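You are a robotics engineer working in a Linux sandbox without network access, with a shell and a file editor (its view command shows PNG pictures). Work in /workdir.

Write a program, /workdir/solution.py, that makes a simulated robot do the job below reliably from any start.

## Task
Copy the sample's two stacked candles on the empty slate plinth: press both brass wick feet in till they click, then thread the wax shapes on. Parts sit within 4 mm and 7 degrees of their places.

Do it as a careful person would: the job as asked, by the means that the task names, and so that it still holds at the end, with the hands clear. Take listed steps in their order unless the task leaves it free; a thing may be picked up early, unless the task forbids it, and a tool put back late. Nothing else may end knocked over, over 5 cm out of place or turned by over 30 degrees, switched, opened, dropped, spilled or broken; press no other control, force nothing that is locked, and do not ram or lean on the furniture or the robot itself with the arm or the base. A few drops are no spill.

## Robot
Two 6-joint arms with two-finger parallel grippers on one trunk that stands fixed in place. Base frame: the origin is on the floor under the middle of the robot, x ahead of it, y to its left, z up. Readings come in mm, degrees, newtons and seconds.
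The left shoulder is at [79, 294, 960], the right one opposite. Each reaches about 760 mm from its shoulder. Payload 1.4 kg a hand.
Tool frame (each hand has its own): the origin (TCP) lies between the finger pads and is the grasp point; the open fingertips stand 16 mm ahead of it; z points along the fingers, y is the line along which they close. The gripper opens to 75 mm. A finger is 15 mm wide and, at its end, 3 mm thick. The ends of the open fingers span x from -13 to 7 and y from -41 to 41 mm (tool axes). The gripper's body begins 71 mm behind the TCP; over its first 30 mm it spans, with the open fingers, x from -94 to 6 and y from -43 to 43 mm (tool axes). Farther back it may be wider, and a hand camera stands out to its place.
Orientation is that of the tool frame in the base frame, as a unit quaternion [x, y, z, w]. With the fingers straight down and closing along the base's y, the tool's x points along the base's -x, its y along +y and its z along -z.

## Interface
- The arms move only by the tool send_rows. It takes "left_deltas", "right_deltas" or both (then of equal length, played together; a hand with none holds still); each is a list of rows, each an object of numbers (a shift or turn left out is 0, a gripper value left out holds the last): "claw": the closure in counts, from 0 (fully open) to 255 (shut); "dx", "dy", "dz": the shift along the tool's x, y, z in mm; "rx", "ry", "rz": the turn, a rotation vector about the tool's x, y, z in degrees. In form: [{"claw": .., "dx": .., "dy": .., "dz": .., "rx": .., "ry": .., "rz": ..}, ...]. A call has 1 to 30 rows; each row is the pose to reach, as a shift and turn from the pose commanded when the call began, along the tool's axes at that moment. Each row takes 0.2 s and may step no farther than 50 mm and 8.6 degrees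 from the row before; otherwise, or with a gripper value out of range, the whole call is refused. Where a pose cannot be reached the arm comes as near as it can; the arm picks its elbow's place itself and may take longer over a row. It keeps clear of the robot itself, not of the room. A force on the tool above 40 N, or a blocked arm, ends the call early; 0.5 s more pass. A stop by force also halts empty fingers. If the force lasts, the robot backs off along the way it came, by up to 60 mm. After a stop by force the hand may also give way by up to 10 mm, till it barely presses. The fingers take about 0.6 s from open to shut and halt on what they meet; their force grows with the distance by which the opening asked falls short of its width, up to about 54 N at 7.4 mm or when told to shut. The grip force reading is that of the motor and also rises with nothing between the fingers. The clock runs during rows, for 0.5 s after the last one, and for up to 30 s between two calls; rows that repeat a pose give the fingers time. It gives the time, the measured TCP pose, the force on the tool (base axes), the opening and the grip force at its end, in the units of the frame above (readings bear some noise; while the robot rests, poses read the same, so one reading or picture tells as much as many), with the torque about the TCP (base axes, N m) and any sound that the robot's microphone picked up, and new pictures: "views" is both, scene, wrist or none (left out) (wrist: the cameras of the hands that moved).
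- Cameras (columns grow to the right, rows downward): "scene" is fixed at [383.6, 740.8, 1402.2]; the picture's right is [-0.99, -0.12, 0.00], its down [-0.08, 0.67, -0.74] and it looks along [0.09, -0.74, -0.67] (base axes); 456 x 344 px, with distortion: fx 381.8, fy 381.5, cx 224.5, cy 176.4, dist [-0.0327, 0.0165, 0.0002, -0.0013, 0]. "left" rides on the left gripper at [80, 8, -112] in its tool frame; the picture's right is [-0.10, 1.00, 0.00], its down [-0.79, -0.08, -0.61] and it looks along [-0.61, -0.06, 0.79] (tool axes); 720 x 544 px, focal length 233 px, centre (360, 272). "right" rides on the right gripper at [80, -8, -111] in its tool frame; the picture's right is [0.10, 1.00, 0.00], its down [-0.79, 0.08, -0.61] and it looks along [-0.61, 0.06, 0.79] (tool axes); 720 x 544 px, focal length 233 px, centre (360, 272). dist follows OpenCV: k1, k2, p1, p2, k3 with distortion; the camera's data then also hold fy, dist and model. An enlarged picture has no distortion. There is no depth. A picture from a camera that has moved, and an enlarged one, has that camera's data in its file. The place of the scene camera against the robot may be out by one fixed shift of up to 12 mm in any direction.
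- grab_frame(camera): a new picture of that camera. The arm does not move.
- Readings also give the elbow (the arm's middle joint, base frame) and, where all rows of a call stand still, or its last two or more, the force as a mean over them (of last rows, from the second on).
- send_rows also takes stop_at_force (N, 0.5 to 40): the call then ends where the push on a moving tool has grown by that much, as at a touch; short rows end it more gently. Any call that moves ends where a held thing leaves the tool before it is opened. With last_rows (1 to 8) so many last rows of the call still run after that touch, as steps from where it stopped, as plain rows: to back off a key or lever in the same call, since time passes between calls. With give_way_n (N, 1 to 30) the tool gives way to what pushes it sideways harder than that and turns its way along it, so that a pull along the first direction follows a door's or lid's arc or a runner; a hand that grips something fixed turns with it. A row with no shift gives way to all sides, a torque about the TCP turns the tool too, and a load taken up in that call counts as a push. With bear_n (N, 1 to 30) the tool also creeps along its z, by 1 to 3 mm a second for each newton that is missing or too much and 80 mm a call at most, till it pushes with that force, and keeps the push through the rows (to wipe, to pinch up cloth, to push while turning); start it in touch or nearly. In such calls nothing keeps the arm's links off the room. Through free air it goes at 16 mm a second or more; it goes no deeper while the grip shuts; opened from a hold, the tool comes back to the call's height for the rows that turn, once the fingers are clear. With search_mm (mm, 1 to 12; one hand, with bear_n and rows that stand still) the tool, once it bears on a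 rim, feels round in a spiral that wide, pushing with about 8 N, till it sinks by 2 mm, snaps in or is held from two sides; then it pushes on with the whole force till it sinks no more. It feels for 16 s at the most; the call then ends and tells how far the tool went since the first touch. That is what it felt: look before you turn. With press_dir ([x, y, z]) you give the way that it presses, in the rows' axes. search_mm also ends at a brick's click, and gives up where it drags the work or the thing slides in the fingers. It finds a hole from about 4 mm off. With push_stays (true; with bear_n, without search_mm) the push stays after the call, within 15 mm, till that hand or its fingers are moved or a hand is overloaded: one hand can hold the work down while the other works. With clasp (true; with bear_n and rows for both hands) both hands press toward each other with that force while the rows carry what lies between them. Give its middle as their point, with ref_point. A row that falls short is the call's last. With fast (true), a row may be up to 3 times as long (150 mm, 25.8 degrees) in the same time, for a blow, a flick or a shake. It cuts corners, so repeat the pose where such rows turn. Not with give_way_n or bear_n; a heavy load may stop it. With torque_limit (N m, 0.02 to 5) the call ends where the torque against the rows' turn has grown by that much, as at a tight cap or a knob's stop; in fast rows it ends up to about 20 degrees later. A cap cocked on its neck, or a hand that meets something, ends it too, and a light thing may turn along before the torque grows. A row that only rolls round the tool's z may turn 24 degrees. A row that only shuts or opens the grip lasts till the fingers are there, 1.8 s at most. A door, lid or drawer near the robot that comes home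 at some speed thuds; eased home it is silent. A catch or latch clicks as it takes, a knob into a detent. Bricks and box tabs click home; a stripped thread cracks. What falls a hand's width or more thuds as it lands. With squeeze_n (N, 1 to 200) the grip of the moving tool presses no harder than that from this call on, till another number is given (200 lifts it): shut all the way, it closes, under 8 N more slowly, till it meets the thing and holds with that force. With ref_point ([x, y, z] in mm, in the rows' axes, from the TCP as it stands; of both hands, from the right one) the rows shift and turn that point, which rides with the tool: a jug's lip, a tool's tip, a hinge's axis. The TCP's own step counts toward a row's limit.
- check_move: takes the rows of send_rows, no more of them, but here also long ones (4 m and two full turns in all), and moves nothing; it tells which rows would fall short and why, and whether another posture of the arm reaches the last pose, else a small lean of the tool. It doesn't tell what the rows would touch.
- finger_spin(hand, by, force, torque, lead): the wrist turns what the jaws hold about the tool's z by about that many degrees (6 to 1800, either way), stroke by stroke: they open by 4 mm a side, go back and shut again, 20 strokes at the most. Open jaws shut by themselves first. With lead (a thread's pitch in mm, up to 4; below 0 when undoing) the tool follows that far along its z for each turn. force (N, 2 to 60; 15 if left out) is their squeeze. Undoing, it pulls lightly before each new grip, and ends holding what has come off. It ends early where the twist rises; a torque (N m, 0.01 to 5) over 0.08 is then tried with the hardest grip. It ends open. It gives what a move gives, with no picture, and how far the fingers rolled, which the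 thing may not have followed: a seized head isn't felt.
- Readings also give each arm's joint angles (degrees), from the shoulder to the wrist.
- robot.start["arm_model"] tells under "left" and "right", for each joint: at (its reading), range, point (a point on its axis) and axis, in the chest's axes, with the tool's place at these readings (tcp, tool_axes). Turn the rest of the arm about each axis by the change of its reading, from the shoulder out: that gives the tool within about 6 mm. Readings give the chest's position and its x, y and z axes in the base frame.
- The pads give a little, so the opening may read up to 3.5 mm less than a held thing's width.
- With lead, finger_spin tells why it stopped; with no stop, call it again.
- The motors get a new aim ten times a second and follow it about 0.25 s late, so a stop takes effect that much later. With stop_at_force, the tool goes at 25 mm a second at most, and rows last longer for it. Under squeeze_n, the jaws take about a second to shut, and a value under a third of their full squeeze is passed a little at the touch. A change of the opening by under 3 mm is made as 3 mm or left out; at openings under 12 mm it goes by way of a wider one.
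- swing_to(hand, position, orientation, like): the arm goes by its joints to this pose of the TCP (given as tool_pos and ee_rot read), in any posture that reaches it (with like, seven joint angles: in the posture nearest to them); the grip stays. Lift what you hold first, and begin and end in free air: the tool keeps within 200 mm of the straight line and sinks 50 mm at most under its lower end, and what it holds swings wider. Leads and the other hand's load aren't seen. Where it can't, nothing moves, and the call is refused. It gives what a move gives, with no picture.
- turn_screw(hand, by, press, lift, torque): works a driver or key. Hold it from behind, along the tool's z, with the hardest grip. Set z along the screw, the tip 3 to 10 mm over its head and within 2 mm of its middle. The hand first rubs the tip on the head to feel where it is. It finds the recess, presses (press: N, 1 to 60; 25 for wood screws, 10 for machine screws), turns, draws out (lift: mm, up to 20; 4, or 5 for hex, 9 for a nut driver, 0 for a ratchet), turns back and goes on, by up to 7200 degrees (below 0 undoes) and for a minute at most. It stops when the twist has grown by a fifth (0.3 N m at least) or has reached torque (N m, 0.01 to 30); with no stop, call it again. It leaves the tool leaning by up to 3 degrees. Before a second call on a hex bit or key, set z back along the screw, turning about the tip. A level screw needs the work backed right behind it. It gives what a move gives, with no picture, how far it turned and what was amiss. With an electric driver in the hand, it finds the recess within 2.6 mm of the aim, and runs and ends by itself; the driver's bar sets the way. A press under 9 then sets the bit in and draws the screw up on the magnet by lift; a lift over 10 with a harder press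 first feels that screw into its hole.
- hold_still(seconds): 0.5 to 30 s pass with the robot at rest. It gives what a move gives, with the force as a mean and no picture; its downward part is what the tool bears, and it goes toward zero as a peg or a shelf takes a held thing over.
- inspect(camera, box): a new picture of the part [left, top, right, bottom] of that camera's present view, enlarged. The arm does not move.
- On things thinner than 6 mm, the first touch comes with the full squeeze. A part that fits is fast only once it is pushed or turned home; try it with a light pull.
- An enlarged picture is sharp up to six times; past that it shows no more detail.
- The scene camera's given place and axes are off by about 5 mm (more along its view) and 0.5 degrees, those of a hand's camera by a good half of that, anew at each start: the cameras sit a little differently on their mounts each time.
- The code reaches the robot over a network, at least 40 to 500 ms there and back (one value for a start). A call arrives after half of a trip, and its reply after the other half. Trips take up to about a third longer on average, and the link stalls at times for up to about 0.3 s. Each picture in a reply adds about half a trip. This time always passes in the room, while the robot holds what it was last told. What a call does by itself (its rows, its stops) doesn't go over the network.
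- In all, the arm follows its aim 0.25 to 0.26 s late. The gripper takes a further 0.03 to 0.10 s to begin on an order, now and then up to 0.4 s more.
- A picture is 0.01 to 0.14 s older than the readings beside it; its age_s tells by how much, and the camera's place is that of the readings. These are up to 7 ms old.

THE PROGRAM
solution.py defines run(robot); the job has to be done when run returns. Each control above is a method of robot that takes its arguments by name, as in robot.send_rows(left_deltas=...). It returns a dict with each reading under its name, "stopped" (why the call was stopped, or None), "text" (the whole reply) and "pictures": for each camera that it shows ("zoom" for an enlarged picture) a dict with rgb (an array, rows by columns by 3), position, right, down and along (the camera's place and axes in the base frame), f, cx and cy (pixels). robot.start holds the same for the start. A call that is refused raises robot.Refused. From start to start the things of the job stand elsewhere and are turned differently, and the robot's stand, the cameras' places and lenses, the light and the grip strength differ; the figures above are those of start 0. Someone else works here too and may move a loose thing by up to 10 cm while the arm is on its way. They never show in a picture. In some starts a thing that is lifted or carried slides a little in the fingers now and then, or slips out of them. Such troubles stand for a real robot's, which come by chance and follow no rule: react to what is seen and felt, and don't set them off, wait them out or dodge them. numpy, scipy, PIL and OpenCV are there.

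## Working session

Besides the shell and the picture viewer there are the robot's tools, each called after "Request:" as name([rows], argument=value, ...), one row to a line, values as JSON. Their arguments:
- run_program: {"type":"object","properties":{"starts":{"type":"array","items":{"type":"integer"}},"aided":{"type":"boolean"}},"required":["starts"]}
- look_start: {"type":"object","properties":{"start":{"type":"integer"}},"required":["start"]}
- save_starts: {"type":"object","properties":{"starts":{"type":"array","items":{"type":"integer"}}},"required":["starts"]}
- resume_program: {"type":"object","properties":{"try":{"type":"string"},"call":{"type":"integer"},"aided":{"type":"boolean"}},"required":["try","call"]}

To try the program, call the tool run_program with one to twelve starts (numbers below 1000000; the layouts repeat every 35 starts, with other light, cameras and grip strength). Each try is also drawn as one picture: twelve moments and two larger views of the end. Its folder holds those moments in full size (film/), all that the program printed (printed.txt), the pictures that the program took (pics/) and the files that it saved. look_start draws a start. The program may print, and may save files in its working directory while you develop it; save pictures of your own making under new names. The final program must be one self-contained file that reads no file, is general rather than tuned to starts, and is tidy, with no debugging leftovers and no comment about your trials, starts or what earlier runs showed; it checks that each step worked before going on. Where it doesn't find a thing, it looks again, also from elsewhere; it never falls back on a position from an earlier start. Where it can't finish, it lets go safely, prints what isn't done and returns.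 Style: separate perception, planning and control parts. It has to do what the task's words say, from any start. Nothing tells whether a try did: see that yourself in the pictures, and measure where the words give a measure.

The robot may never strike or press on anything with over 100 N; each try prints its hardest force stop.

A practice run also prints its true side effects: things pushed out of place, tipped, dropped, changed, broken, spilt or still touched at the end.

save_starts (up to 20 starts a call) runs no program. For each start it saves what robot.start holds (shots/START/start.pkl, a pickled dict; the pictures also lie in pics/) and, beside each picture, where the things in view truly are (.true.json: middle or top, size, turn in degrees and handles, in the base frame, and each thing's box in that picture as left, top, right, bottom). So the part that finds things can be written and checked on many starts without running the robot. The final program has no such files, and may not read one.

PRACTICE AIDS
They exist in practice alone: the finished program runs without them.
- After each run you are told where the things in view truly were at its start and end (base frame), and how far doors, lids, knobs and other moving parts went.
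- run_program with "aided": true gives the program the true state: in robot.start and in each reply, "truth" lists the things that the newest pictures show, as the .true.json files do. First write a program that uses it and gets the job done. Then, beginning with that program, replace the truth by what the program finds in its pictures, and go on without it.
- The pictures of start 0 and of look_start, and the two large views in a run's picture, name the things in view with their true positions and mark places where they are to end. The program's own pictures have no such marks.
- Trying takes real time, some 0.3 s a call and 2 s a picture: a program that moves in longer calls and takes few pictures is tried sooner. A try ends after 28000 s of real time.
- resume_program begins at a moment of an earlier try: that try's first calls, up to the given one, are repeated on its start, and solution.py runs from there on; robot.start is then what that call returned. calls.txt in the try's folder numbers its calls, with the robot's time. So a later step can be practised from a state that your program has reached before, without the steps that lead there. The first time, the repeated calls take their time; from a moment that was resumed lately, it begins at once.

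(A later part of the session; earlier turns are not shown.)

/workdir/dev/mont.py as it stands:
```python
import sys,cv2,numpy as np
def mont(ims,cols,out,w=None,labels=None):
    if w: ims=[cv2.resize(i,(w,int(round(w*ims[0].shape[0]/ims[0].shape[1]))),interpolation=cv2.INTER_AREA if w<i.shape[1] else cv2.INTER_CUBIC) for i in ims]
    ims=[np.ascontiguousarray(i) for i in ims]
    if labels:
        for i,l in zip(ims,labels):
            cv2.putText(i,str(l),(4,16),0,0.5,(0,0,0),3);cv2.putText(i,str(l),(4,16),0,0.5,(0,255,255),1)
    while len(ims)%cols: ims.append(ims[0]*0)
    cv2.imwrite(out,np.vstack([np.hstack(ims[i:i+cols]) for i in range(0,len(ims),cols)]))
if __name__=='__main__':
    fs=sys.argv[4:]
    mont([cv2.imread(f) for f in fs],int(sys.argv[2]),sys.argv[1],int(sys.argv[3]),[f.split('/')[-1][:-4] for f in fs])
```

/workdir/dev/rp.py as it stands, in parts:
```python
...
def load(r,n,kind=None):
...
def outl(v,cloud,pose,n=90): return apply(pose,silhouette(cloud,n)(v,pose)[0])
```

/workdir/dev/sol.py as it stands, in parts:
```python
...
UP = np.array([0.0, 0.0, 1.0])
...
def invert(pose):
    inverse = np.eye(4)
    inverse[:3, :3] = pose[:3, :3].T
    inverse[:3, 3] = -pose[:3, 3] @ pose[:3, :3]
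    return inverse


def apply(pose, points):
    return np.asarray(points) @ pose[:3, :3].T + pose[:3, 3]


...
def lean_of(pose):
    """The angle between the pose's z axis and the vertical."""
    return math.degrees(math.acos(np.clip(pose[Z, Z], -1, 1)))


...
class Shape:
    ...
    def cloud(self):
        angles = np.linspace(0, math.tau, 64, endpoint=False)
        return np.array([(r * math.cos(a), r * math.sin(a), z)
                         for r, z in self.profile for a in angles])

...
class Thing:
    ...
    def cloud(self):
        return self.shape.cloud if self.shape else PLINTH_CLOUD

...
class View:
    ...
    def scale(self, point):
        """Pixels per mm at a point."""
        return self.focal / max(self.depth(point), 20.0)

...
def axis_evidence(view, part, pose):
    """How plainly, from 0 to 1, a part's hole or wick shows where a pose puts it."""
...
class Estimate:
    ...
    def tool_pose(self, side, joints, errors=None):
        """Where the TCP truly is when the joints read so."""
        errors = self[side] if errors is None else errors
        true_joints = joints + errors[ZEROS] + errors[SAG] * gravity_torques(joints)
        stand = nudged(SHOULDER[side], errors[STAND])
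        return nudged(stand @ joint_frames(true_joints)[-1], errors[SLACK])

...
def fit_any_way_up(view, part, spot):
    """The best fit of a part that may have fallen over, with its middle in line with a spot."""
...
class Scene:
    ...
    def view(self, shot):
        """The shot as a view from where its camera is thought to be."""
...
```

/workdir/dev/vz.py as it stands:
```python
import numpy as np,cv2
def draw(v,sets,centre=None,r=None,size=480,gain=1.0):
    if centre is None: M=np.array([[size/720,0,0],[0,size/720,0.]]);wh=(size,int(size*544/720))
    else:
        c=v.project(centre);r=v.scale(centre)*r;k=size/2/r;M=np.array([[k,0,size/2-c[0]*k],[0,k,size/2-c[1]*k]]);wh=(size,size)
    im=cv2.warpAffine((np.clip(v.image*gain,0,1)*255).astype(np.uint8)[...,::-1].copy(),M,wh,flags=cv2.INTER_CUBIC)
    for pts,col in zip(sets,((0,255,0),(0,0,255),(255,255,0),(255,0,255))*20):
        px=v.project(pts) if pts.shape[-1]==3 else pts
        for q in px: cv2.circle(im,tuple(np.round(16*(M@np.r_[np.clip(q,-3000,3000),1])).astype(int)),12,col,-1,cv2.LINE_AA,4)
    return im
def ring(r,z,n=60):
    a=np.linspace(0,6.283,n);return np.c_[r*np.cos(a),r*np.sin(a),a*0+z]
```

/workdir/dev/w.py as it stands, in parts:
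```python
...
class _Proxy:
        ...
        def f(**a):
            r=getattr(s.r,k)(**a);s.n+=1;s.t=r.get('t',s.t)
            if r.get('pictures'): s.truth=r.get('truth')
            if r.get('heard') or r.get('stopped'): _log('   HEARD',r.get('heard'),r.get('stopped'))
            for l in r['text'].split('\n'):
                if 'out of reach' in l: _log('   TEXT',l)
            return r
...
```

View /workdir/a.png

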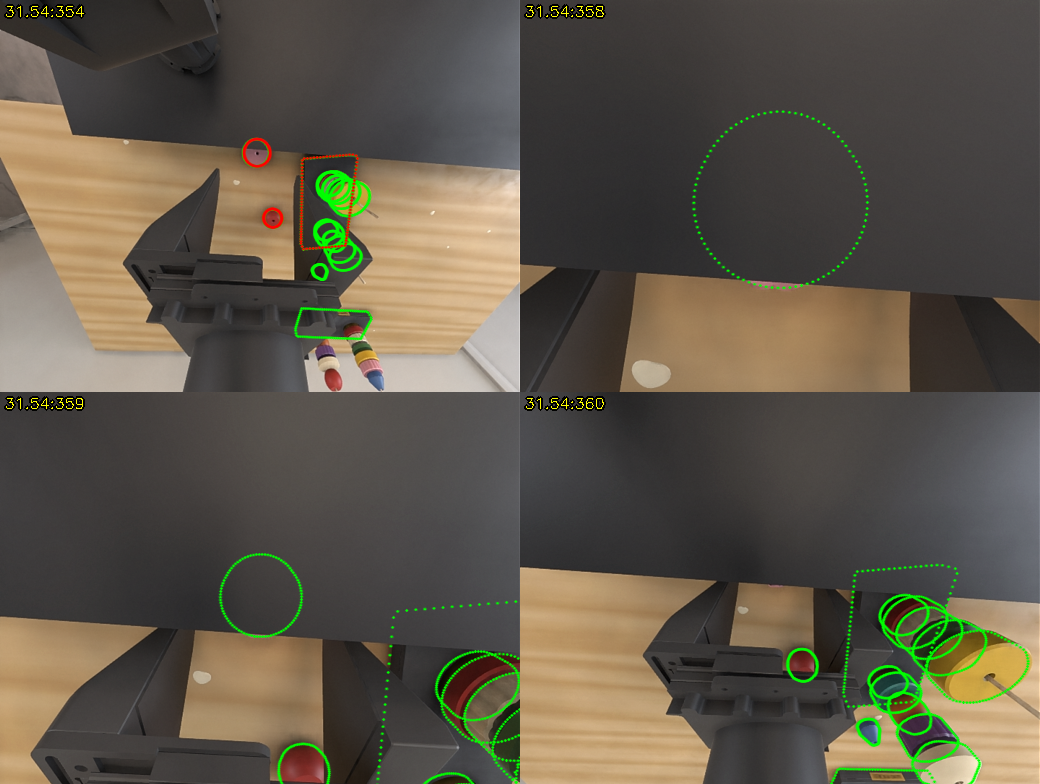

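```bash
cd /workdir && cat src/e_scene.py
```

```text
# ======================================================================================
# Perception: the scene
# ======================================================================================

CELL = 5.0
GRID = np.stack(np.meshgrid(np.arange(170, 1000, CELL), np.arange(-750, 750, CELL), [TABLE],
                            indexing="ij"), axis=-1)[:, :, 0]
ON_TABLE = np.array([8, 8, 1.0, 0.3, 0.3, 0])  # how a standing part may differ from a guess
PLINTH_ON_TABLE = np.array([8, 8, 1.5, 0.4, 0.4, 4])
SEATED = np.array([2, 2, 1.5, 1.5, 1.5, 0])
ANY_WAY_UP = np.array([15, 15, 15, 6, 6, 6])
IN_HAND = np.array([3, 0.7, 3, 2, 8, 2])
CERTAIN = 1.5  # votes for the side that a name plate is on
FARTHEST_MOVE = 110.0  # of a thing that someone else shifts
UNCALIBRATED = np.array([30, 30, 30, 4, 4, 0])
PLAIN_COLOURS = ("teal", "green", "pink", "purple", "blue", "orange")


def outline_of(thing):
    return silhouette(thing.cloud, 56 if thing.shape else 140)


def look_alikes(colour):
    """The shapes that come in a colour, or in one that is hard to tell from it."""
    if colour in ("yellow", "brass"):
        return [DISC, FOOT]
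    return [shape for other, shape in WAX_SHAPES if other == colour]


def recognise(view, colour, spot, covered, spread):
    """The shape that stands at a patch of colour and its fit, or None twice."""
    fits = [(fit_outline(view, silhouette(shape.cloud, 56), shift(*spot[:2], TABLE), spread,
                         colour, covered, search=8), shape) for shape in look_alikes(colour)]
    if not all(fit for fit, _ in fits):
        return None, None
    (best, shape), *rivals = sorted(fits, key=lambda pair: pair[0].scatter)
    sure = (best.seen > 0.7 and best.support > 0.72
            and all(best.scatter < 0.75 * rival.scatter for rival, _ in rivals)
            and colour_share(view, apply(best.pose, shape.cloud), colour, covered) > 0.4)
    return (shape, best) if sure else (None, None)


def fit_any_way_up(view, part, spot):
    """The best fit of a part that may have fallen over, with its middle in line with a spot."""
    outline, pixel = outline_of(part), view.project(spot)

    def ranked(guesses, search):
        fits = (fit_outline(view, outline, guess, ANY_WAY_UP, part.colour, search=search)
                for guess in guesses)
        return sorted(filter(None, fits), key=lambda fit: (
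            fit.scatter / view.scale(spot) - 0.1 * axis_evidence(view, part, fit.pose)))

    guesses = []
    for tilt in range(0, 181 if part.shape in (CONE, FOOT) else 91, 15):
        count = max(round(24 * math.sin(math.radians(tilt))), 1)
        height = apply(resting(part, tilt), part.cloud)[:, Z].mean()
        place = view.on_level(pixel, TABLE + 5 + height)
        if place is not None:
            guesses += [shift(*place - UP * height) @ turn(Z, 360 * i / count) @ resting(part, tilt)
                        for i in range(count)]
    return next(iter(ranked([fit.pose for fit in ranked(guesses, 10)[:12]], 4)), None)


def slid_grips(part, grip):
    """The grips that may come of a grip as the part slides down through the fingers."""
    farthest = max(part.height + 12 - grip[Z, 3], 1)
    return [shift(z=slide) @ grip for slide in np.arange(0, farthest, 9)]


def stands_free(view, shape, pose):
    """Whether bare wood shows nearly all round a part."""
    middle = shape.cloud.mean(axis=0)
    halo, _ = silhouette(middle + 1.45 * (shape.cloud - middle), 40)(view, pose)
    return view.coloured("wood", view.project(apply(pose, halo))).mean() > 0.85


def find_plinths(view, covered):
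    """Fits of the plinths that show outside the covered pixels."""
    foot, top = (view.project(GRID + UP * height) for height in (2, PLINTH_SIZE[Z]))
    known = view.shows(foot, covered) & view.shows(top, covered) & (view.depth(GRID) > 30)
    slate = view.coloured("slate", foot) & view.coloured("slate", top)
    wood = view.coloured("wood", foot) | view.coloured("wood", top)
    evidence = (slate.astype(np.float32) - wood) * known
    cells = lattice(range(-26, 27), range(-26, 27), (0,)).reshape(53, 53, 3) * CELL
    headings, scores = range(0, 180, 4), []
    for heading in headings:
        beyond = (abs(apply(turn(Z, -heading), cells)) - PLINTH_SIZE / 2)[..., :2].max(axis=2)
        inner, rim = beyond < 0, (beyond > 2) & (beyond < 16)
        scores.append(cv2.filter2D(evidence, -1, inner / inner.sum() - rim / rim.sum()))
    scores = np.array(scores)
    while scores.max() > 0.9:
        index, *cell = np.unravel_index(scores.argmax(), scores.shape)
        guess = shift(*GRID[tuple(cell)]) @ turn(Z, headings[index])
        scores[:, norm(GRID - guess[:3, 3]) < 100] = 0
        fit = fit_outline(view, silhouette(PLINTH_CLOUD, 140), guess, PLINTH_ON_TABLE,
                          "slate", covered, search=8)
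        if fit and fit.seen > 0.55 and fit.support > 0.6:
            yield fit


def bears_candles(view, pose):
    """Whether wax shows over a plinth's sockets; None if they are out of sight."""
    pixels = view.project(apply(pose, lattice(SOCKETS, (-12, 0, 12), (22, 26, 30))))
    if not view.shows(pixels).all():
        return None
    bare = view.coloured("slate", pixels).mean()
    return None if 0.2 < bare < 0.7 else bare <= 0.2


def plate_evidence(view, pose, covered):
    """Above zero if a plinth's name plate is on its -y side, below if on the other."""
    facing = np.sign(apply(invert(pose), view.eye)[Y])
    side, heights = (facing * PLINTH_SIZE[Y] / 2,), (7, 10, 13)
    middle = view.project(apply(pose, lattice(range(-30, 31, 5), side, heights)))
    ends = view.project(apply(pose, lattice((-70, -55, 55, 70), side, heights)))
    clear = view.shows(np.vstack([middle, ends]), covered).mean() > 0.9
    outside = abs(apply(invert(pose), view.eye)[Y]) - PLINTH_SIZE[Y] / 2
    width = 12 * view.scale(pose[:3, 3]) * outside / norm(view.eye - pose[:3, 3])
    if not clear or width < 3 or view.coloured("slate", ends).mean() < 0.7:
        return 0.0
    return facing * np.clip(4 * (view.coloured("slate", middle).mean() - 0.6), -1, 1)


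def candle_scorer(view, foot):
    """A function that tells how many mm of a candle show the colours of a stack of parts."""
    toward = (view.eye - foot) * (1, 1, 0)
    distance, eye_height = norm(toward), view.eye[Z] - foot[Z]
    heights = np.arange(-40, 180)
    strip = np.linspace(-6, 6, 5)[:, None] * np.cross(UP, unit(toward))
    pixels = view.project(foot + heights[:, None, None] * UP + strip)
    sums = {colour: np.cumsum(view.coloured(IN_ANY_LIGHT.get(colour, colour), pixels).mean(axis=1))
            for colour, _ in WAX_SHAPES}

    def on_axis(shape, base, side):
        """The heights on the candle's axis that line up with a profile's near or far side."""
        return [eye_height + (base + z - eye_height) * distance / (distance + side * radius)
                for radius, z in shape.profile]

    @cache
    def score(stack):
        bases = np.cumsum([0] + [part.shape.height for part in stack])
        borders = [min(on_axis(part.shape, base, -1)) for part, base in zip(stack, bases)]
        borders += [max(on_axis(part.shape, bases[-2], 1)) for part in stack[-1:]]
        return sum(np.ptp(np.interp(borders[i:i + 2], heights, sums[part.colour]))
                   for i, part in enumerate(stack))

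    return score


def read_candles(view, pose, parts):
    """The stacks of parts that best explain the sample's colours, and the share they explain."""
    scorers = [candle_scorer(view, apply(pose, (x, 0, SOCKET_FLOOR + FOOT.height)))
               for x in SOCKETS]

    def matched(stacks):
        return sum(score(stack) for score, stack in zip(scorers, stacks))

    def length(stack):
        return sum(part.shape.height for part in stack)

    beam = [((), ())]
    for _ in parts:
        grown = {stacks for first, second in beam for part in set(parts) - {*first, *second}
                 for stacks in ((first + (part,), second), (first, second + (part,)))
                 if max(map(length, stacks)) <= WICK_HEIGHT - FOOT.height}
        beam = sorted(grown, key=lambda stacks: length(sum(stacks, ())) - matched(stacks))[:300]
    return (beam[0], matched(beam[0]) / length(parts)) if beam else (None, 0.0)


class Scene:
    """What stands where, kept up to date from the hand cameras' shots."""

    def __init__(self, mounts):
        self.estimate = Estimate(mounts)
        self.wax = [Thing(f"{colour} {shape.name}", colour, shape) for colour, shape in WAX_SHAPES]
        self.wicks = [Thing("footed wick", "brass", FOOT) for _ in SOCKETS]
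        self.plinth, self.sample = Thing("empty plinth", "slate"), Thing("sample", "slate")
        self.things = [self.sample, self.plinth, *self.wax, *self.wicks]
        self.wood = {side: 230 * WOOD for side in mounts}
        self.plate_votes = {self.plinth: 0.0, self.sample: 0.0}
        self.seen = np.zeros(GRID.shape[:2], bool)
        self.explained = np.zeros(GRID.shape[:2], bool)  # as bare table or a known thing

    def known(self, *states):
        return [t for t in self.things if t.pose is not None and t.state in states]

    def seat_of(self, part):
        return apply(self.plinth.pose, part.seat)

    def below(self, part):
        """The parts that belong under a part."""
        return [other for other in self.wicks + self.wax if other.seat is not None
                and other.seat[X] == part.seat[X] and other.seat[Z] < part.seat[Z]]

    def clutter(self):
        """The cells of the table on which something unknown stands."""
        unknown = (self.seen & ~self.explained).astype(np.uint8)
        return cv2.morphologyEx(unknown, cv2.MORPH_OPEN, np.ones((5, 5)))

    def view(self, shot):
        """The shot as a view from where its camera is thought to be."""
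        wood = wood_colour(shot.picture["rgb"]) if shot.picture["f"] < 400 else None
        if wood is not None:
            self.wood[shot.side] = wood
        view = View(shot.picture, self.wood[shot.side], self.estimate.shot_pose(shot))
        paint_hand(view, self.estimate.tool_pose(shot.side, shot.joints), shot.opening)
        return view

    def cover(self, view, thing=None, plinths=True):
        """The pixels in which something may hide a thing, or that anything known fills."""
        clouds = [apply(other.pose, other.cloud) for other in self.things
                  if other.state != "missing" and other is not thing and (plinths or other.shape)]
        if self.sample.pose is not None:
            column = DISC.cloud[::4] * (1.03, 1.03, WICK_HEIGHT / DISC.height)
            clouds += [apply(self.sample.pose @ shift(x, 0, SOCKET_FLOOR), column) for x in SOCKETS]
        far = norm((apply(thing.pose, thing.cloud) - view.eye)[:, :2]).max() if thing else np.inf
        mask = view.hand.copy()
        if view.eye[X] < SHELF[:, X].max():
            for y in range(-450, 450, 100):
                view.paint(mask, np.clip(SHELF, (100, y, 0), (np.inf, y + 100, np.inf)))
        for cloud in clouds:
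            if norm((cloud - view.eye)[:, :2]).min() < far:
                view.paint(mask, cloud)
        return mask

    def calibrate_mount(self, shot):
        """Find where the camera sits on its hand from a shot of the fingertips."""
        tool = self.estimate.tool_pose(shot.side, shot.joints)
        view = self.view(shot)
        view.hand = view.blank()
        fit = fit_fingertips(view, tool, shot.opening)
        if not fit or fit.support < 0.85:
            return False
        offset = self.estimate[shot.side][MOUNT][:3] - (invert(tool) @ fit.pose)[:3, 3]
        self.estimate.reset(shot.side, offset, 0.05, slice(MOUNT.start, MOUNT.start + 3))
        return True

    def calibrate_arms(self, shots):
        """Get a first estimate of the arms' errors from parts that colour alone tells apart."""
        for shot in shots:
            self.estimate.begin(shot)
            view, fits = self.view(shot), {}
            for part in (part for part in self.wax if part.colour in PLAIN_COLOURS):
                for spot in colour_spots(view, part.colour, view.hand):
                    shape, fit = recognise(view, part.colour, spot, view.hand, UNCALIBRATED)
                    if shape and stands_free(view, shape, fit.pose):
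                        fits[part] = fit
                        if part.pose is None or norm(spot - part.position) > 100:
                            self.estimate.place(part, fit.pose)
            self._update(shot, view, fits)

    def observe(self, shot):
        """Bring the scene up to date with a shot. Gives the standing things seen in it."""
        self.estimate.begin(shot)
        view, fits = self.view(shot), {}
        for thing in self.known("standing"):
            self._track(view, thing, fits)
        self._find_plinths(view, fits)
        self._find_parts(view, fits)
        self._update(shot, view, fits)
        self._find_seated(view)
        self._find_plates(view, fits)
        self._map_table(view, fits)
        return set(fits)

    def leads(self, shot, part):
        """The likeliest places in a shot at which a missing part may lie."""
        view = self.view(shot)
        last = view.eye if part.pose is None else part.position
        spots = colour_spots(view, part.colour, self.cover(view, plinths=False))
        return sorted(spots, key=lambda spot: norm(spot - last))[:3]

    def examine(self, shot, part, spot):
        """Find out from a close shot whether a part lies at a spot, and which way up."""
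        view = self.view(shot)
        fit = fit_any_way_up(view, part, spot)
        if not fit or min(fit.seen, fit.support) < 0.75:
            return False
        rise = footing(part.cloud, fit.pose)[Z] - TABLE
        share = colour_share(view, apply(fit.pose, part.cloud), part.colour, view.hand)
        if rise < -7 or share < 0.3:
            return False
        part.pose, part.state = fit.pose, "fallen"
        if rise < 7 and lean_of(fit.pose) < (20 if part.shape is BALL else 8):
            self.estimate.place(part, shift(*part.position))
        return True

    def measure_grip(self, shot, part, grip):
        """The TCP's pose in the frame of the part that it holds, or None if that does not show."""
        view, outline = self.view(shot), silhouette(part.cloud, 90)
        view.pose, view.hand = self.estimate.camera_pose(shot.side, np.eye(4)), view.blank()
        for grips, tilts, search in (([grip], (0,), 2.5),
                                     (slid_grips(part, grip), (-24, -12, 0, 12, 24), 8)):
            guesses = [shift(*GRIP_POINT) @ turn(Y, tilt) @ shift(*-GRIP_POINT) @ invert(slid)
                       for slid, tilt in product(grips, tilts)]
            fit = best_fit(fit_outline(view, outline, guess, IN_HAND, part.colour, search=search)
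                           for guess in guesses)
            if fit and fit.support > 0.72:
                return invert(fit.pose)
        return None

    def sample_axes(self):
        """Points along the wicks of the sample."""
        return apply(self.sample.pose, lattice(SOCKETS, (0,), range(20, 150, 10)))

    def read_sample(self, shot):
        """Give each part its seat, if the shot shows the sample's candles side by side."""
        view = self.view(shot)
        along, across, up = abs(apply(invert(self.sample.pose), view.eye))
        if across < 0.8 * max(along, up) or not view.shows(view.project(self.sample_axes())).all():
            return False
        stacks, share = read_candles(view, self.sample.pose, self.wax)
        if share < 0.75:
            return False
        for x, stack in zip(SOCKETS, stacks):
            height = SOCKET_FLOOR + FOOT.height
            for part in stack:
                part.seat = np.array([x, 0, height])
                height += part.shape.height
        return True

    def _update(self, shot, view, fits):
        self.estimate.update(shot, view, fits)
        for thing in self.known("standing"):
            thing.pose = self.estimate.pose_of(thing)
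        for part in self.known("mounted"):
            part.pose = shift(*self.seat_of(part))

    def _track(self, view, thing, fits):
        """Look for a thing where it was; it is missing if that place shows well without it."""
        placed = apply(thing.pose, thing.cloud)
        if not view.shows(view.project(placed)).any() or not view.overlooks(thing.position, 3.5):
            return
        covered = self.cover(view, thing)
        spread = ON_TABLE if thing.shape else PLINTH_ON_TABLE
        fit = best_fit(fit_outline(view, outline_of(thing), thing.pose, spread, thing.colour,
                                   covered, search) for search in (1.5, 4))
        if not fit:
            return
        share = colour_share(view, apply(fit.pose, thing.cloud), thing.colour, covered)
        if fit.support > 0.68 and share > 0.15 and fit.seen > (0.5 if thing.shape else 0.25):
            fits[thing] = fit
        elif fit.seen > 0.6 and fit.support < (0.7 if share < 0.05 else 0.45):
            thing.state = "missing"

    def _find_plinths(self, view, fits):
        """Look for missing plinths; where they were tells them apart, or else what they bear."""
        wanted = {self.plinth, self.sample} - set(self.known("standing"))
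        for fit in find_plinths(view, self.cover(view)) if wanted else ():
            moves = {thing: norm((fit.pose - thing.pose)[:3, 3])
                     for thing in (self.plinth, self.sample) if thing.pose is not None}
            thing = min(moves, key=moves.get, default=None)
            if thing is None or moves[thing] > FARTHEST_MOVE:
                candles = bears_candles(view, fit.pose) if fit.seen > 0.75 else None
                thing = {True: self.sample, False: self.plinth}.get(candles)
            if thing in wanted:
                if thing.pose is not None and thing.pose[:3, X] @ fit.pose[:3, X] < 0:
                    fit.pose, fit.points = fit.pose @ turn(Z, 180), fit.points * (-1, -1, 1)
                self.estimate.place(thing, fit.pose)
                fits[thing] = fit

    def _find_parts(self, view, fits):
        """Look for parts not yet seen in the patches of colour that nothing known accounts for."""
        covered = self.cover(view)
        for part in (part for part in self.wax + self.wicks if part.pose is None):
            for spot in colour_spots(view, part.colour, covered):
                shape, fit = recognise(view, part.colour, spot, covered, ON_TABLE)
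                if shape is part.shape:
                    self.estimate.place(part, fit.pose)
                    view.paint(covered, apply(part.pose, part.cloud))
                    fits[part] = fit
                    break

    def _find_seated(self, view):
        """Look for missing parts on top of the candles."""
        for part in self.known("missing"):
            if part.seat is None or any(other.state != "mounted" for other in self.below(part)):
                continue
            pose = shift(*self.seat_of(part))
            cloud = FOOT_TOP if part.shape is FOOT else part.cloud
            fit = fit_outline(view, silhouette(cloud, 56), pose, SEATED, part.colour, search=2)
            if (fit and fit.seen > 0.5 and fit.support > 0.6
                    and norm((fit.pose - pose)[:3, 3]) < 4 and lean_of(fit.pose) < 7
                    and colour_share(view, apply(pose, cloud), part.colour, view.hand) > 0.3):
                part.pose, part.state = pose, "mounted"

    def _find_plates(self, view, fits):
        """Turn each plinth's frame so that its name plate faces -y, until that is certain."""
        for plinth in self.plate_votes.keys() & fits.keys():
            if self.plate_votes[plinth] < CERTAIN:
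                votes = self.plate_votes[plinth] + plate_evidence(
                    view, plinth.pose, self.cover(view, plinth))
                if votes < 0:
                    self.estimate.reverse(plinth)
                self.plate_votes[plinth] = abs(votes)

    def _map_table(self, view, fits):
        pixels = view.project(GRID)
        seen = view.overlooks(GRID, 2.5) & view.shows(pixels, self.cover(view))
        self.seen |= seen
        self.explained |= seen & view.coloured("wood", pixels)
        for thing in fits:
            local = abs(apply(invert(thing.pose), GRID))
            self.explained |= (local < thing.cloud.max(axis=0) + 12).all(axis=2)
```

```bash
cd /workdir && cat runs/031_start57/printed.txt | head -30; grep -v TRACE runs/031_start57/log.txt | cut -c1-200 | grep -v settle | tail -75; grep -n "SHELF" src/*.py
```

```text
Trying again: stopped in row 7 (left hand): the held thing left the tool; the commanded pose is now the measured one.
Trying again: the orange ball is not where it was.
Trying again: dropped.
Trying again: the orange ball is not where it was.
Trying again: the orange ball is not where it was.
Trying again: the orange ball is not where it was.
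Trying again: stopped in row 25 (left hand): the held thing left the tool; the commanded pose is now the measured one.
Trying again: the orange ball is not where it was.
Trying again: the orange ball is not where it was.
Not done, as no hand can bring the orange ball to its place. Not in place: yellow disc, pink rosette, purple rosette, green saucer, cream saucer, orange ball, red ball, blue cone.
RESULT BAD green saucer [ -55.6 -397.9  -63. ] tilt 0; yello
 277  684.2   examine #277 cream saucer at [360.5 515.4] True standing (array([360.4, 516.6, 740. ]), 0) true [([365.0, 510.0, 751.0], 0)]
 277  684.2   plan [290.6 -34.3] left h0 ease 0.19 lean 0.0 tcp [-0. 17.] y 0.0 roll 0.0 via None 0.6s
 280  696.5   look #280 left f233 n=5 P 0.1s
 281  696.5   examine #281 orange ball at [290.6 -34.3] True fallen (array([290.6, -34.4, 739.3]), 84) true [([288.0, -39.0, 759.0], 96)]
 281  696.5 SETBACK the orange ball is not where it was
 281  696.5   plan [290.6 -34.4] right h0 ease 0.13 lean -9.0 tcp [ 0.9 17.8] y 0.0 roll 0.0 via None 0.6s
 286  723.7   look #286 right f233 n=6 P 0.1s
 287  723.7   examine #287 orange ball at [290.6 -34.4] True fallen (array([290.3, -34.6, 740.5]), 96) true [([288.0, -39.0, 759.0], 96)]
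 287  723.7 SETBACK the orange ball is not where it was
 287  723.7   plan [290.3 -34.6] left h0 ease 0.19 lean -9.0 tcp [ 0.9 17.8] y 0.0 roll 0.0 via None 0.6s
 292  750.6   look #292 left f233 n=5 P 0.1s
 293  750.6   examine #293 orange ball at [290.3 -34.6] True fallen (array([290.5, -34.3, 739.7]), 96) true [([288.0, -39.0, 759.0], 96)]
 301  767.3   close 36.8
 303  770.5   close 36.8
 303  770.5   rest [330.  10. 740.] h30 tilt 72 ease 0.51 0.0s
 305  774.3   grip #305 w 36.8 was lean -71.0 tcp [-1.9  8.1] y 0.0 roll 0.0 now lean -79.3 tcp [-2.1 17.2] y 0.5 roll -2.0
 308  779.5   grip #308 w 36.8 was lean -79.3 tcp [-2.1 17.2] y 0.0 roll 0.0 now lean -78.0 tcp [-2.2 17.1] y 0.1 roll -0.0
 309  783.3   let go [ 0.8  0.6 -1.2]
 312  786.8   look #312 left f592 n=1 0.1s
 313  786.8   look #313 left f233 n=3 0.1s
 314  786.8   examine #314 orange ball at [330.7   6.2] True fallen (array([327. ,   5.5, 740.2]), 84) true [([325.0, 0.0, 759.0], 96)]
 314  786.8   plan [327.    5.5] left h-24 ease 0.65 lean 65.6 tcp [-5.5 14.2] y 0.0 roll 0.0 via None 0.7s
 316  796.2   look #316 left f233 n=5 P 0.1s
 317  796.2   examine #317 orange ball at [327.    5.5] True fallen (array([327.2,   5. , 739.5]), 83) true [([325.0, 0.0, 759.0], 96)]
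 326  814.3   close 36.8
 328  817.5   close 36.8
 328  817.5   rest [370.  90. 740.] h-80 tilt 12 ease 0.60 0.1s
 329  823.5    HEARD thud stopped in row 25 (left hand): the held thing left the tool; the commanded pose is now the measured one
 329  823.5 SETBACK stopped in row 25 (left hand): the held thing left the tool; the commanded pose is now the measured one
 332  827.2   close 0.0
 334  829.2   look #334 left f233 n=4 0.1s
 335  829.2   examine #335 orange ball at [389.8   3.7] True fallen (array([388.8,   8.7, 740.1]), 71) true [([387.0, 3.0, 759.0], 70)]
 335  829.2   plan [388.8   8.7] left h-12 ease 0.95 lean -43.9 tcp [ 4.2 17.3] y 0.0 roll 0.0 via None 0.6s
 337  836.9   look #337 left f233 n=7 P 0.2s
 338  836.9   examine #338 orange ball at [388.8   8.7] True fallen (array([389.1,   8.4, 739.7]), 30) true [([387.0, 3.0, 759.0], 70)]
 338  836.9 SETBACK the orange ball is not where it was
 338  836.9   plan [389.1   8.4] left h-3 ease 0.96 lean -21.4 tcp [ 2.2 18.2] y 0.0 roll 0.0 via None 0.5s
 340  843.7   look #340 left f233 n=7 P 0.2s
 341  843.7   examine #341 orange ball at [389.1   8.4] True standing (array([389.1,   8.5, 740. ]), 0) true [([387.0, 3.0, 759.0], 70)]
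 341  843.7 SETBACK the orange ball is not where it was
 341  843.7   plan [389.1   8.5] left h30 ease 0.92 lean -16.0 tcp [ 1.7 18.1] y 0.0 roll 0.0 via None 0.6s
 343  850.4   look #343 left f233 n=7 P 0.1s
 347  857.1   look #347 left f939 n=1 0.1s
 353  867.6   close 37.1
 354  869.6   stance h-120 low 0 ease 0.90
 357  879.8   grip #357 w 37.1 was lean -16.0 tcp [ 1.7 16.3] y 0.0 roll 0.0 now lean -18.8 tcp [ 3.2 12.9] y -0.1 roll 0.0
 358  879.8   look #358 left f513 n=2 P 0.1s
 361  884.4   grip #361 w 37.1 was lean -18.8 tcp [ 2.5 12.9] y 0.0 roll 0.0 now lean -19.2 tcp [ 3.2 12.9] y 0.0 roll -0.6
 362  884.4   look #362 left f598 n=2 P 0.1s
 365  891.3   over [ 2.   3.2 14.4]
 366  895.5   over [ 2.5  3.6 13.6]
 367  899.5   over [ 3.2  4.  12.8]
 369  901.3   grip #369 w 36.8 was lean -19.2 tcp [ 2.8 12.9] y 0.0 roll 0.0 now lean -20.4 tcp [ 3.1 11.9] y -0.3 roll 0.7
 370  901.3   look #370 left f610 n=2 P 0.1s
 372  907.0   over [ 2.7  5.4 12.7]
 373  911.0   over [ 3.3  6.6 10.3]
 374  915.0   over [4.  7.5 8.2]
 376  916.8   grip #376 w 36.8 was lean -20.4 tcp [ 3.  11.9] y 0.0 roll 0.0 now None
 377  916.8   look #377 left f606 n=2 P 0.1s
 382  926.5   over [ 1.3  1.6 13.1]
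 383  930.5   over [ 1.2  1.6 12.8]
 384  934.4   over [ 1.4  2.1 12.4]
 386  936.2   grip #386 w 36.8 was lean -20.4 tcp [ 3.  11.9] y 0.0 roll 0.0 now lean -20.4 tcp [3.2 9.7] y 0.2 roll -1.5
 387  936.2   look #387 left f606 n=2 P 0.1s
 395  949.0   over [ 4.2  3.  12.2]
 396  953.1    HEARD pop None
 396  953.1   over [-3.1  2.8 -8.8]
 397  958.5   let go [19.   2.6 43.8]
 400  962.9   look #400 left f802 n=2 P 0.1s
 401  962.9   look #401 left f233 n=3 P 0.1s
 402  962.9   examine #402 orange ball at [773.7 -52.7] True fallen (array([765.4, -45.7, 739.7]), 84) true [([763.0, -55.0, 758.0], 84)]
 404  972.0   look #404 left f640 n=3 P 0.1s
 413  987.7   close 1.8
 414  991.8    HEARD snap None
 418 1004.2 RESULT BAD green saucer [ -55.6 -397.9  -63. ] tilt 0; yellow disc [-140.6  -62.9  -85. ] tilt 0; pink rosette [-154.6 -317.9 -101. ] tilt 0; blue cone [ 195.4   42.1 -119. ] tilt 0; orang
src/b_robot.py:20:SHELF = lattice((-100, 160), (-450, 450), (810, 865))  # the robot's own, under its shoulders
src/e_scene.py:218:        if view.eye[X] < SHELF[:, X].max():
src/e_scene.py:220:                view.paint(mask, np.clip(SHELF, (100, y, 0), (np.inf, y + 100, np.inf)))
src/g_plan.py:133:OWN_BODY = [block(shift(*SHELF.mean(axis=0)), *np.ptp(SHELF, axis=0)[:2], SHELF.max()),
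src/g_plan.py:361:            past_shelf = np.interp(SHELF.max(), (point[Z], eye[Z]), (point[X], eye[X]))
src/g_plan.py:362:            hidden = max(SHELF[:, X].max() + 50 - past_shelf, 0)
```

```bash
cd /workdir && cat dev/x1.py; cat dev/rp.py; sed -n '/^def axis_evidence/,/^def /p' src/c_vision.py; sed -n '/^# The parts/,$p' src/b_robot.py
```

```text
from rp import *
import time
np.set_printoptions(precision=2,suppress=True,linewidth=200)
def tn(t): return t['name'].replace(' wax','')
ims=[];L=[]
for r in sys.argv[1:]:
  lg=open(rdir(r)+'/log.txt').read().split('\n');cur=None
  for l in lg:
    if '==' in l: cur=l.split('==')[1].strip()
    if 'look #' in l: last=int(l.split()[0])
    if '  close' in l and ' 0.0' not in l[14:] and int(l.split()[0])-last<14:
        sc,sh,_=load(r,last,'observe');v=sc.view(sh)
        p=min([t for t in sc.things if t.name==cur],key=lambda t:norm(t.position-v.eye))
        if p.state!='standing': continue
        T=min([t for t in sh.truth if tn(t)==cur],key=lambda t:norm(p.position-t['centre']))
        t0=time.time();f=fit_any_way_up(v,p,p.middle+(2,-2,0))
        print(r,last,cur,'true',T['tilt'],f'fit {lean_of(f.pose):.0f} sup {f.support:.2f} seen {f.seen:.2f} sc {f.scatter/v.scale(p.middle):.2f} ax {axis_evidence(v,p,f.pose):.2f}',footing(p.cloud,f.pose)-p.position,f'{time.time()-t0:.1f}s')
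        if abs(min(T['tilt'],180-T['tilt'])-lean_of(f.pose))>8 or T['tilt']>8: ims.append(draw(v,[outl(v,p.cloud,f.pose),apply(f.pose,np.linspace(0,p.height,12)[:,None]*UP)],p.middle,40,300));L.append(f'{r}:{last}')
if ims: mont(ims,5,'a.png',labels=L)
from sol import *
import pickle,glob,os,sys
from vz import *
from mont import mont
from functools import lru_cache
def rdir(r):
    a,_,b=str(r).partition('.');return glob.glob(f'/workdir/runs/{int(a):03d}_start{b or "*"}')[0]
@lru_cache(2)
def snaps(r): return pickle.load(open(rdir(r)+'/snaps.pkl','rb'))
@lru_cache(9)
def pics(r):
    ns=[int(l.split()[0]) for l in open(rdir(r)+'/calls.txt') if 'inspect' in l];fs=sorted(glob.glob(rdir(r)+'/pics/*_zoom.png'),key=lambda f:int(os.path.basename(f).split('_')[0]))
    return dict(zip(ns,fs))
def load(r,n,kind=None):
    S=snaps(r);d=next(v for k,v in S.items() if k[0]==n and kind in (None,k[1]));s=pickle.loads(d['state'])
    sc=Scene(s['mounts']);e=sc.estimate;key=lambda k:k if isinstance(k,str) else sc.things[k]
    e.slots={key(k):v for k,v in s['slots'].items()};e.mean,e.covariance,e.last_eye=s['mean'],s['cov'],s['eye'];sc.wood=s['wood']
    sc.plate_votes={key(k):v for k,v in s['votes'].items()}
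    sc.seen,sc.explained=(np.unpackbits(s[k])[:sc.seen.size].reshape(sc.seen.shape).astype(bool) for k in ('seen','expl'))
    for t,v in zip(sc.things,s['things']): t.pose,t.state,t.seat=v[:3]
    rgb=cv2.imread(pics(r)[n])[...,::-1].copy()
    sh=Shot(d['side'],d['joints'],d['opening'],dict(d['pic'],rgb=rgb));sh.truth=d['truth'];sh.n=n
    return sc,sh,[sc.things[a] if isinstance(a,int) else a for a in d['args']]
def outl(v,cloud,pose,n=90): return apply(pose,silhouette(cloud,n)(v,pose)[0])
def axis_evidence(view, part, pose):
    """How plainly, from 0 to 1, a part's hole or wick shows where a pose puts it."""
    sight = unit(pose[:3, 3] - view.eye)
    aside = unit(np.cross(pose[:3, Z], sight))
    if part.shape is FOOT:
        lengths = np.arange(8, 50, 3)[:, None]
        lines = [apply(pose, UP * (FOOT.height + lengths)) + aside * (offset + slant * lengths)
                 for offset, slant in product((-1, 0, 1), np.linspace(-0.12, 0.12, 9))]
        left, middle, right = (view.sample(view.project(np.array(lines) + aside * step))
                               for step in (-3, 0, 3))
        ridge = np.sqrt(np.maximum(((middle - left) * (middle - right)).sum(axis=2), 0))
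        return min(np.median(ridge, axis=1).max() / 0.08, 1)
    face = apply(pose, UP * part.shape.height * (pose[:3, Z] @ sight < 0))
    angles = np.linspace(0, math.tau, 12, endpoint=False)[:, None]
    ring = np.cos(angles) * aside + np.sin(angles) * np.cross(pose[:3, Z], aside)
    hole, rim = (view.sample(view.project(face + r * ring)).max(axis=1) for r in (1.5, 5.5))
    return np.clip(2.5 * (1 - hole.mean() / np.median(rim)), 0, 1)


def colour_spots(view, colour, covered):
# The parts
# ======================================================================================

TABLE = 740.0
PLINTH_SIZE = np.array([200.0, 96.0, 20.0])
SOCKETS = (-52.0, 52.0)  # along the plinth, whose name plate faces its -y
SOCKET_FLOOR = 15.0
WICK_HEIGHT = 142.0


@dataclass(frozen=True)
class Shape:
    """A convex solid of revolution standing on its origin."""

    name: str
    profile: tuple  # (radius, height) from the bottom up

    @cached_property
    def cloud(self):
        angles = np.linspace(0, math.tau, 64, endpoint=False)
        return np.array([(r * math.cos(a), r * math.sin(a), z)
                         for r, z in self.profile for a in angles])

    @property
    def radius(self):
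        return max(r for r, _ in self.profile)

    @property
    def height(self):
        return self.profile[-1][1]


DISC = Shape("disc", ((25.5, 0), (27, 1.5), (27, 14.5), (25.5, 16)))
ROSETTE = Shape("rosette", ((21.9, 0), (23.4, 1.5), (23.4, 16.5), (21.9, 18)))
SAUCER = Shape("saucer", ((13, 0), (25, 7), (25, 15), (13, 22)))
BALL = Shape("ball", ((11.75, 0), (16.25, 4.6), (18.5, 10.5), (19, 15),
                      (18.5, 19.5), (16.25, 25.4), (11.75, 30)))
CONE = Shape("cone", ((16, 0), (17, 1), (17, 10), (6.5, 26)))
FOOT = Shape("wick foot", ((21, 0), (22, 1), (22, 13), (21, 14)))
FOOT_TOP = FOOT.cloud[FOOT.cloud[:, Z] > 10]
PLINTH_CLOUD = np.vstack([lattice((-1, 1), (-1, 1), (-1, 1)) * (PLINTH_SIZE / 2 - bevel)
                          for bevel in 0.5 * (1 - np.eye(3))]) + UP * PLINTH_SIZE / 2

WAX_SHAPES = (
    ("red", DISC), ("yellow", DISC), ("teal", DISC),
    ("cream", ROSETTE), ("pink", ROSETTE), ("purple", ROSETTE),
    ("green", SAUCER), ("cream", SAUCER),
    ("orange", BALL), ("red", BALL), ("blue", CONE),
)

# Hue, saturation and value ranges in a picture balanced so that the table top is WOOD.
WOOD = np.array([0.75, 0.62, 0.45], np.float32)
COLOURS = {
    "red": ((-10, 13), (0.47, 1), (0.2, 2)),
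    "pink": ((-25, 8), (0.18, 0.43), (0.4, 2)),
    "orange": ((15, 28), (0.54, 1), (0.3, 2)),
    "yellow": ((36, 56), (0.54, 1), (0.35, 2)),
    "brass": ((30, 56), (0.52, 1), (0.2, 2)),
    "green": ((80, 140), (0.2, 1), (0.15, 2)),
    "teal": ((150, 195), (0.26, 1), (0.15, 2)),
    "blue": ((205, 235), (0.26, 1), (0.2, 2)),
    "purple": ((260, 312), (0.23, 1), (0.18, 2)),
    "cream": ((28, 65), (0.08, 0.28), (0.62, 2)),
    "pale": ((24, 70), (0.04, 0.36), (0.33, 2)),
    "slate": ((0, 360), (0, 0.18), (0.08, 0.55)),
    "wood": ((26, 39), (0.22, 0.51), (0.35, 1.2)),
}
IN_ANY_LIGHT = {"cream": "pale"}


@dataclass(eq=False)
class Thing:
    """A part or a plinth, and what is known of where it is."""

    name: str
    colour: str
    shape: Shape = None  # a plinth has none
    pose: np.ndarray = None  # None until it is found
    state: str = "missing"  # or "standing" (on the table), "fallen", "held", "mounted"
    seat: np.ndarray = None  # where on the plinth it belongs

    @property
    def cloud(self):
        return self.shape.cloud if self.shape else PLINTH_CLOUD

    @property
    def height(self):
        return WICK_HEIGHT if self.shape is FOOT else self.cloud[:, Z].max()

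    @property
    def middle(self):
        return apply(self.pose, self.cloud.mean(axis=0))

    @property
    def position(self):
        return footing(self.cloud, self.pose)


def footing(cloud, pose):
    """The point under a cloud's middle that is level with its lowest point."""
    points = apply(pose, cloud)
    return np.r_[points[:, :2].mean(axis=0), points[:, Z].min()]


def resting(part, tilt):
    """The pose of a part that is tilted towards x and rests over the origin."""
    return shift(*-footing(part.cloud, turn(Y, tilt))) @ turn(Y, tilt)
```

```bash
cd /workdir && cat > dev/x2.py <<'EOF'
from rp import *
np.set_printoptions(precision=2,suppress=True,linewidth=200)
ims=[];L=[]
for a in sys.argv[2:]:
    r,n=a.split(':');n=int(n)
    sc,sh,args=load(r,n);v=sc.view(sh)
    p=[t for t in sc.things if t.name==sys.argv[1]][0]
    spot=args[1] if len(args)>1 and np.shape(args[1])==(3,) else p.middle
    if len(args)>1 and np.shape(args[1])==(4,4):
        spot=apply(sc.estimate.tool_pose(sh.side,sh.joints)@invert(args[1]),p.cloud.mean(axis=0));f=None
    else: f=fit_any_way_up(v,p,spot)
    ims.append(draw(v,[],spot,30,300));L.append(a)
    if f:
        print(a,f'fit {lean_of(f.pose):.0f} sup {f.support:.2f} seen {f.seen:.2f} sc {f.scatter/v.scale(spot):.2f} ax {axis_evidence(v,p,f.pose):.2f} scale {v.scale(spot):.1f}')
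        ims.append(draw(v,[outl(v,p.cloud,f.pose),apply(f.pose,np.linspace(0,p.height,12)[:,None]*UP)],spot,30,300));L.append(a)
mont(ims,4,'a.png',labels=L)
EOF
python3 dev/x2.py "orange ball" 31.57:335 31.57:338 31.57:341 31.57:347 31.57:357 31.57:361
```

```text
31.57:335 fit 71 sup 0.98 seen 1.00 sc 0.07 ax 0.22 scale 4.7
31.57:338 fit 30 sup 1.00 seen 1.00 sc 0.04 ax 0.00 scale 4.2
31.57:341 fit 17 sup 1.00 seen 1.00 sc 0.04 ax 0.00 scale 4.2
31.57:347 fit 70 sup 1.00 seen 1.00 sc 0.07 ax 0.49 scale 5.4
```

View /workdir/a.png

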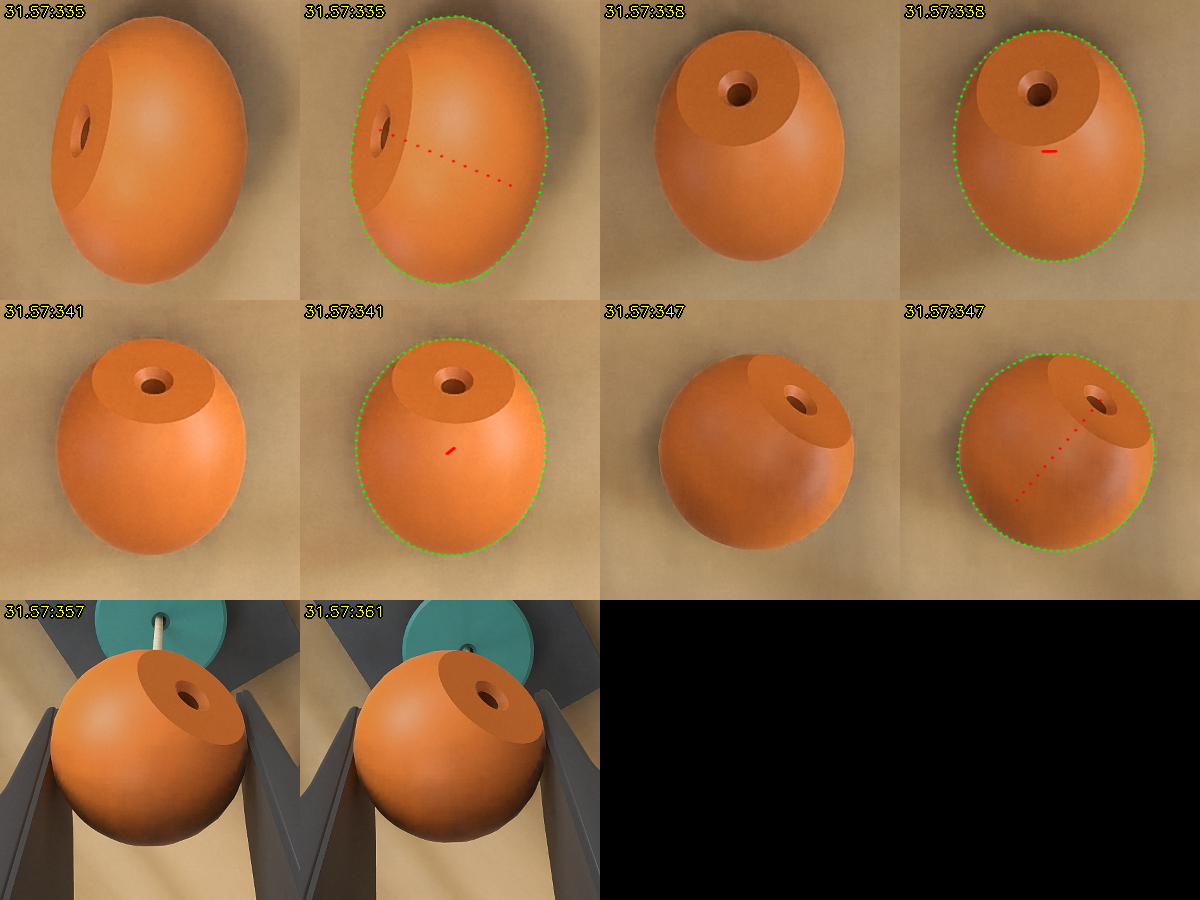

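```bash
cd /workdir && for f in runs/02[1-4]_*/log.txt runs/031_*/log.txt; do awk -v F=$(basename $(dirname $f)) '/==/{cur=$0; sub(/.*== /,"",cur)} /  close/{tc=$2} /  plan/{pl=$0; sub(/.*plan /,"",pl); sub(/\].*/,"]",pl)} /SETBACK.*(left the tool|not in the hand)/{p=1; t=$2-tc; row=$0; sub(/.*SETBACK /,"",row); row=substr(row,1,18); p0=pl} p&&/examine.*True/{e=$0; sub(/.*true /,"",e); print F, cur, "dt",t, row, "from",p0,"->",e; p=0} p&&/RESULT/{print F,cur,"lost/none",t}' $f; done | cut -c1-170
```

```text
021_start16  blue cone lost/none 2.4
021_start19  blue cone lost/none 4.9
021_start25  footed wick lost/none 3.1
021_start27  orange ball lost/none 3.3
023_start1  cream saucer dt 5.4 stopped in row 6 ( from [340.   33.2] -> [([325.0, 233.0, 751.0], 0)]
023_start11  footed wick dt 9.5 stopped in row 10  from [ 556.6 -142.7] -> [([368.0, 332.0, 811.0], 0), ([491.0, 23.0, 831.0], 0)]
023_start25  cream saucer dt 4.5 stopped in row 6 ( from [545.3  -3.2] -> [([561.0, 18.0, 751.0], 180)]
023_start25  cream saucer dt 4.7 stopped in row 7 ( from [556.4  18.7] -> [([518.0, 35.0, 751.0], 180)]
023_start25  pink rosette dt 3.5 stopped in row 5 ( from [ 300.7 -187.3] -> [([314.0, -186.0, 749.0], 0)]
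023_start27  red disc dt 5.2 stopped in row 8 ( from [ 589.5 -156.1] -> [([586.0, -156.0, 748.0], 0)]
023_start27  orange ball dt 5.9 stopped in row 11  from [ 501. -274.] -> [([613.0, -233.0, 759.0], 70)]
023_start27  orange ball dt 3.2 stopped in row 5 ( from [ 625.2 -229.4] -> [([610.0, -280.0, 759.0], 70)]
023_start27  orange ball dt 3.4 stopped in row 6 ( from [ 530.3 -150.2] -> [([520.0, -155.0, 759.0], 64)]
023_start30  purple rosette dt 7.5 stopped in row 7 ( from [381.  -90.9] -> [([286.0, 128.0, 749.0], 0)]
023_start30  purple rosette dt 5 stopped in row 5 ( from [293.3 118.8] -> [([367.0, 64.0, 749.0], 180)]
023_start34  red ball dt 4.9 stopped in row 7 ( from [ 693.6 -396.9] -> [([628.0, -124.0, 755.0], 0)]
031_start46  blue cone dt 4.5 stopped in row 6 ( from [696.6 343.6] -> [([689.0, 351.0, 753.0], 0)]
031_start49  purple rosette dt 1.9 stopped in row 5 ( from [312.9 -94.9] -> [([311.0, -93.0, 749.0], 0)]
031_start49  yellow disc dt 4.6 stopped in row 5 ( from [418.9 374.7] -> [([412.0, 391.0, 748.0], 0)]
031_start49  cream saucer dt 3 stopped in row 5 ( from [334.6 -18.9] -> [([334.0, -16.0, 751.0], 0)]
031_start50  blue cone dt 4.1 stopped in row 8 ( from [441.1 210.1] -> [([436.0, 223.0, 753.0], 0)]
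031_start50  blue cone dt 4.6 stopped in row 8 ( from [428.4 156.5] -> [([426.0, 167.0, 753.0], 0)]
031_start53  pink rosette dt 4.7 stopped in row 7 ( from [ 244.  -137.7] -> [([224.0, -211.0, 749.0], 180)]
031_start57  teal disc dt 5.5 stopped in row 7 ( from [563.3 429.4] -> [([559.0, 416.0, 748.0], 0)]
031_start57  orange ball dt 6 stopped in row 25  from [327.    5.5] -> [([387.0, 3.0, 759.0], 70)]
```

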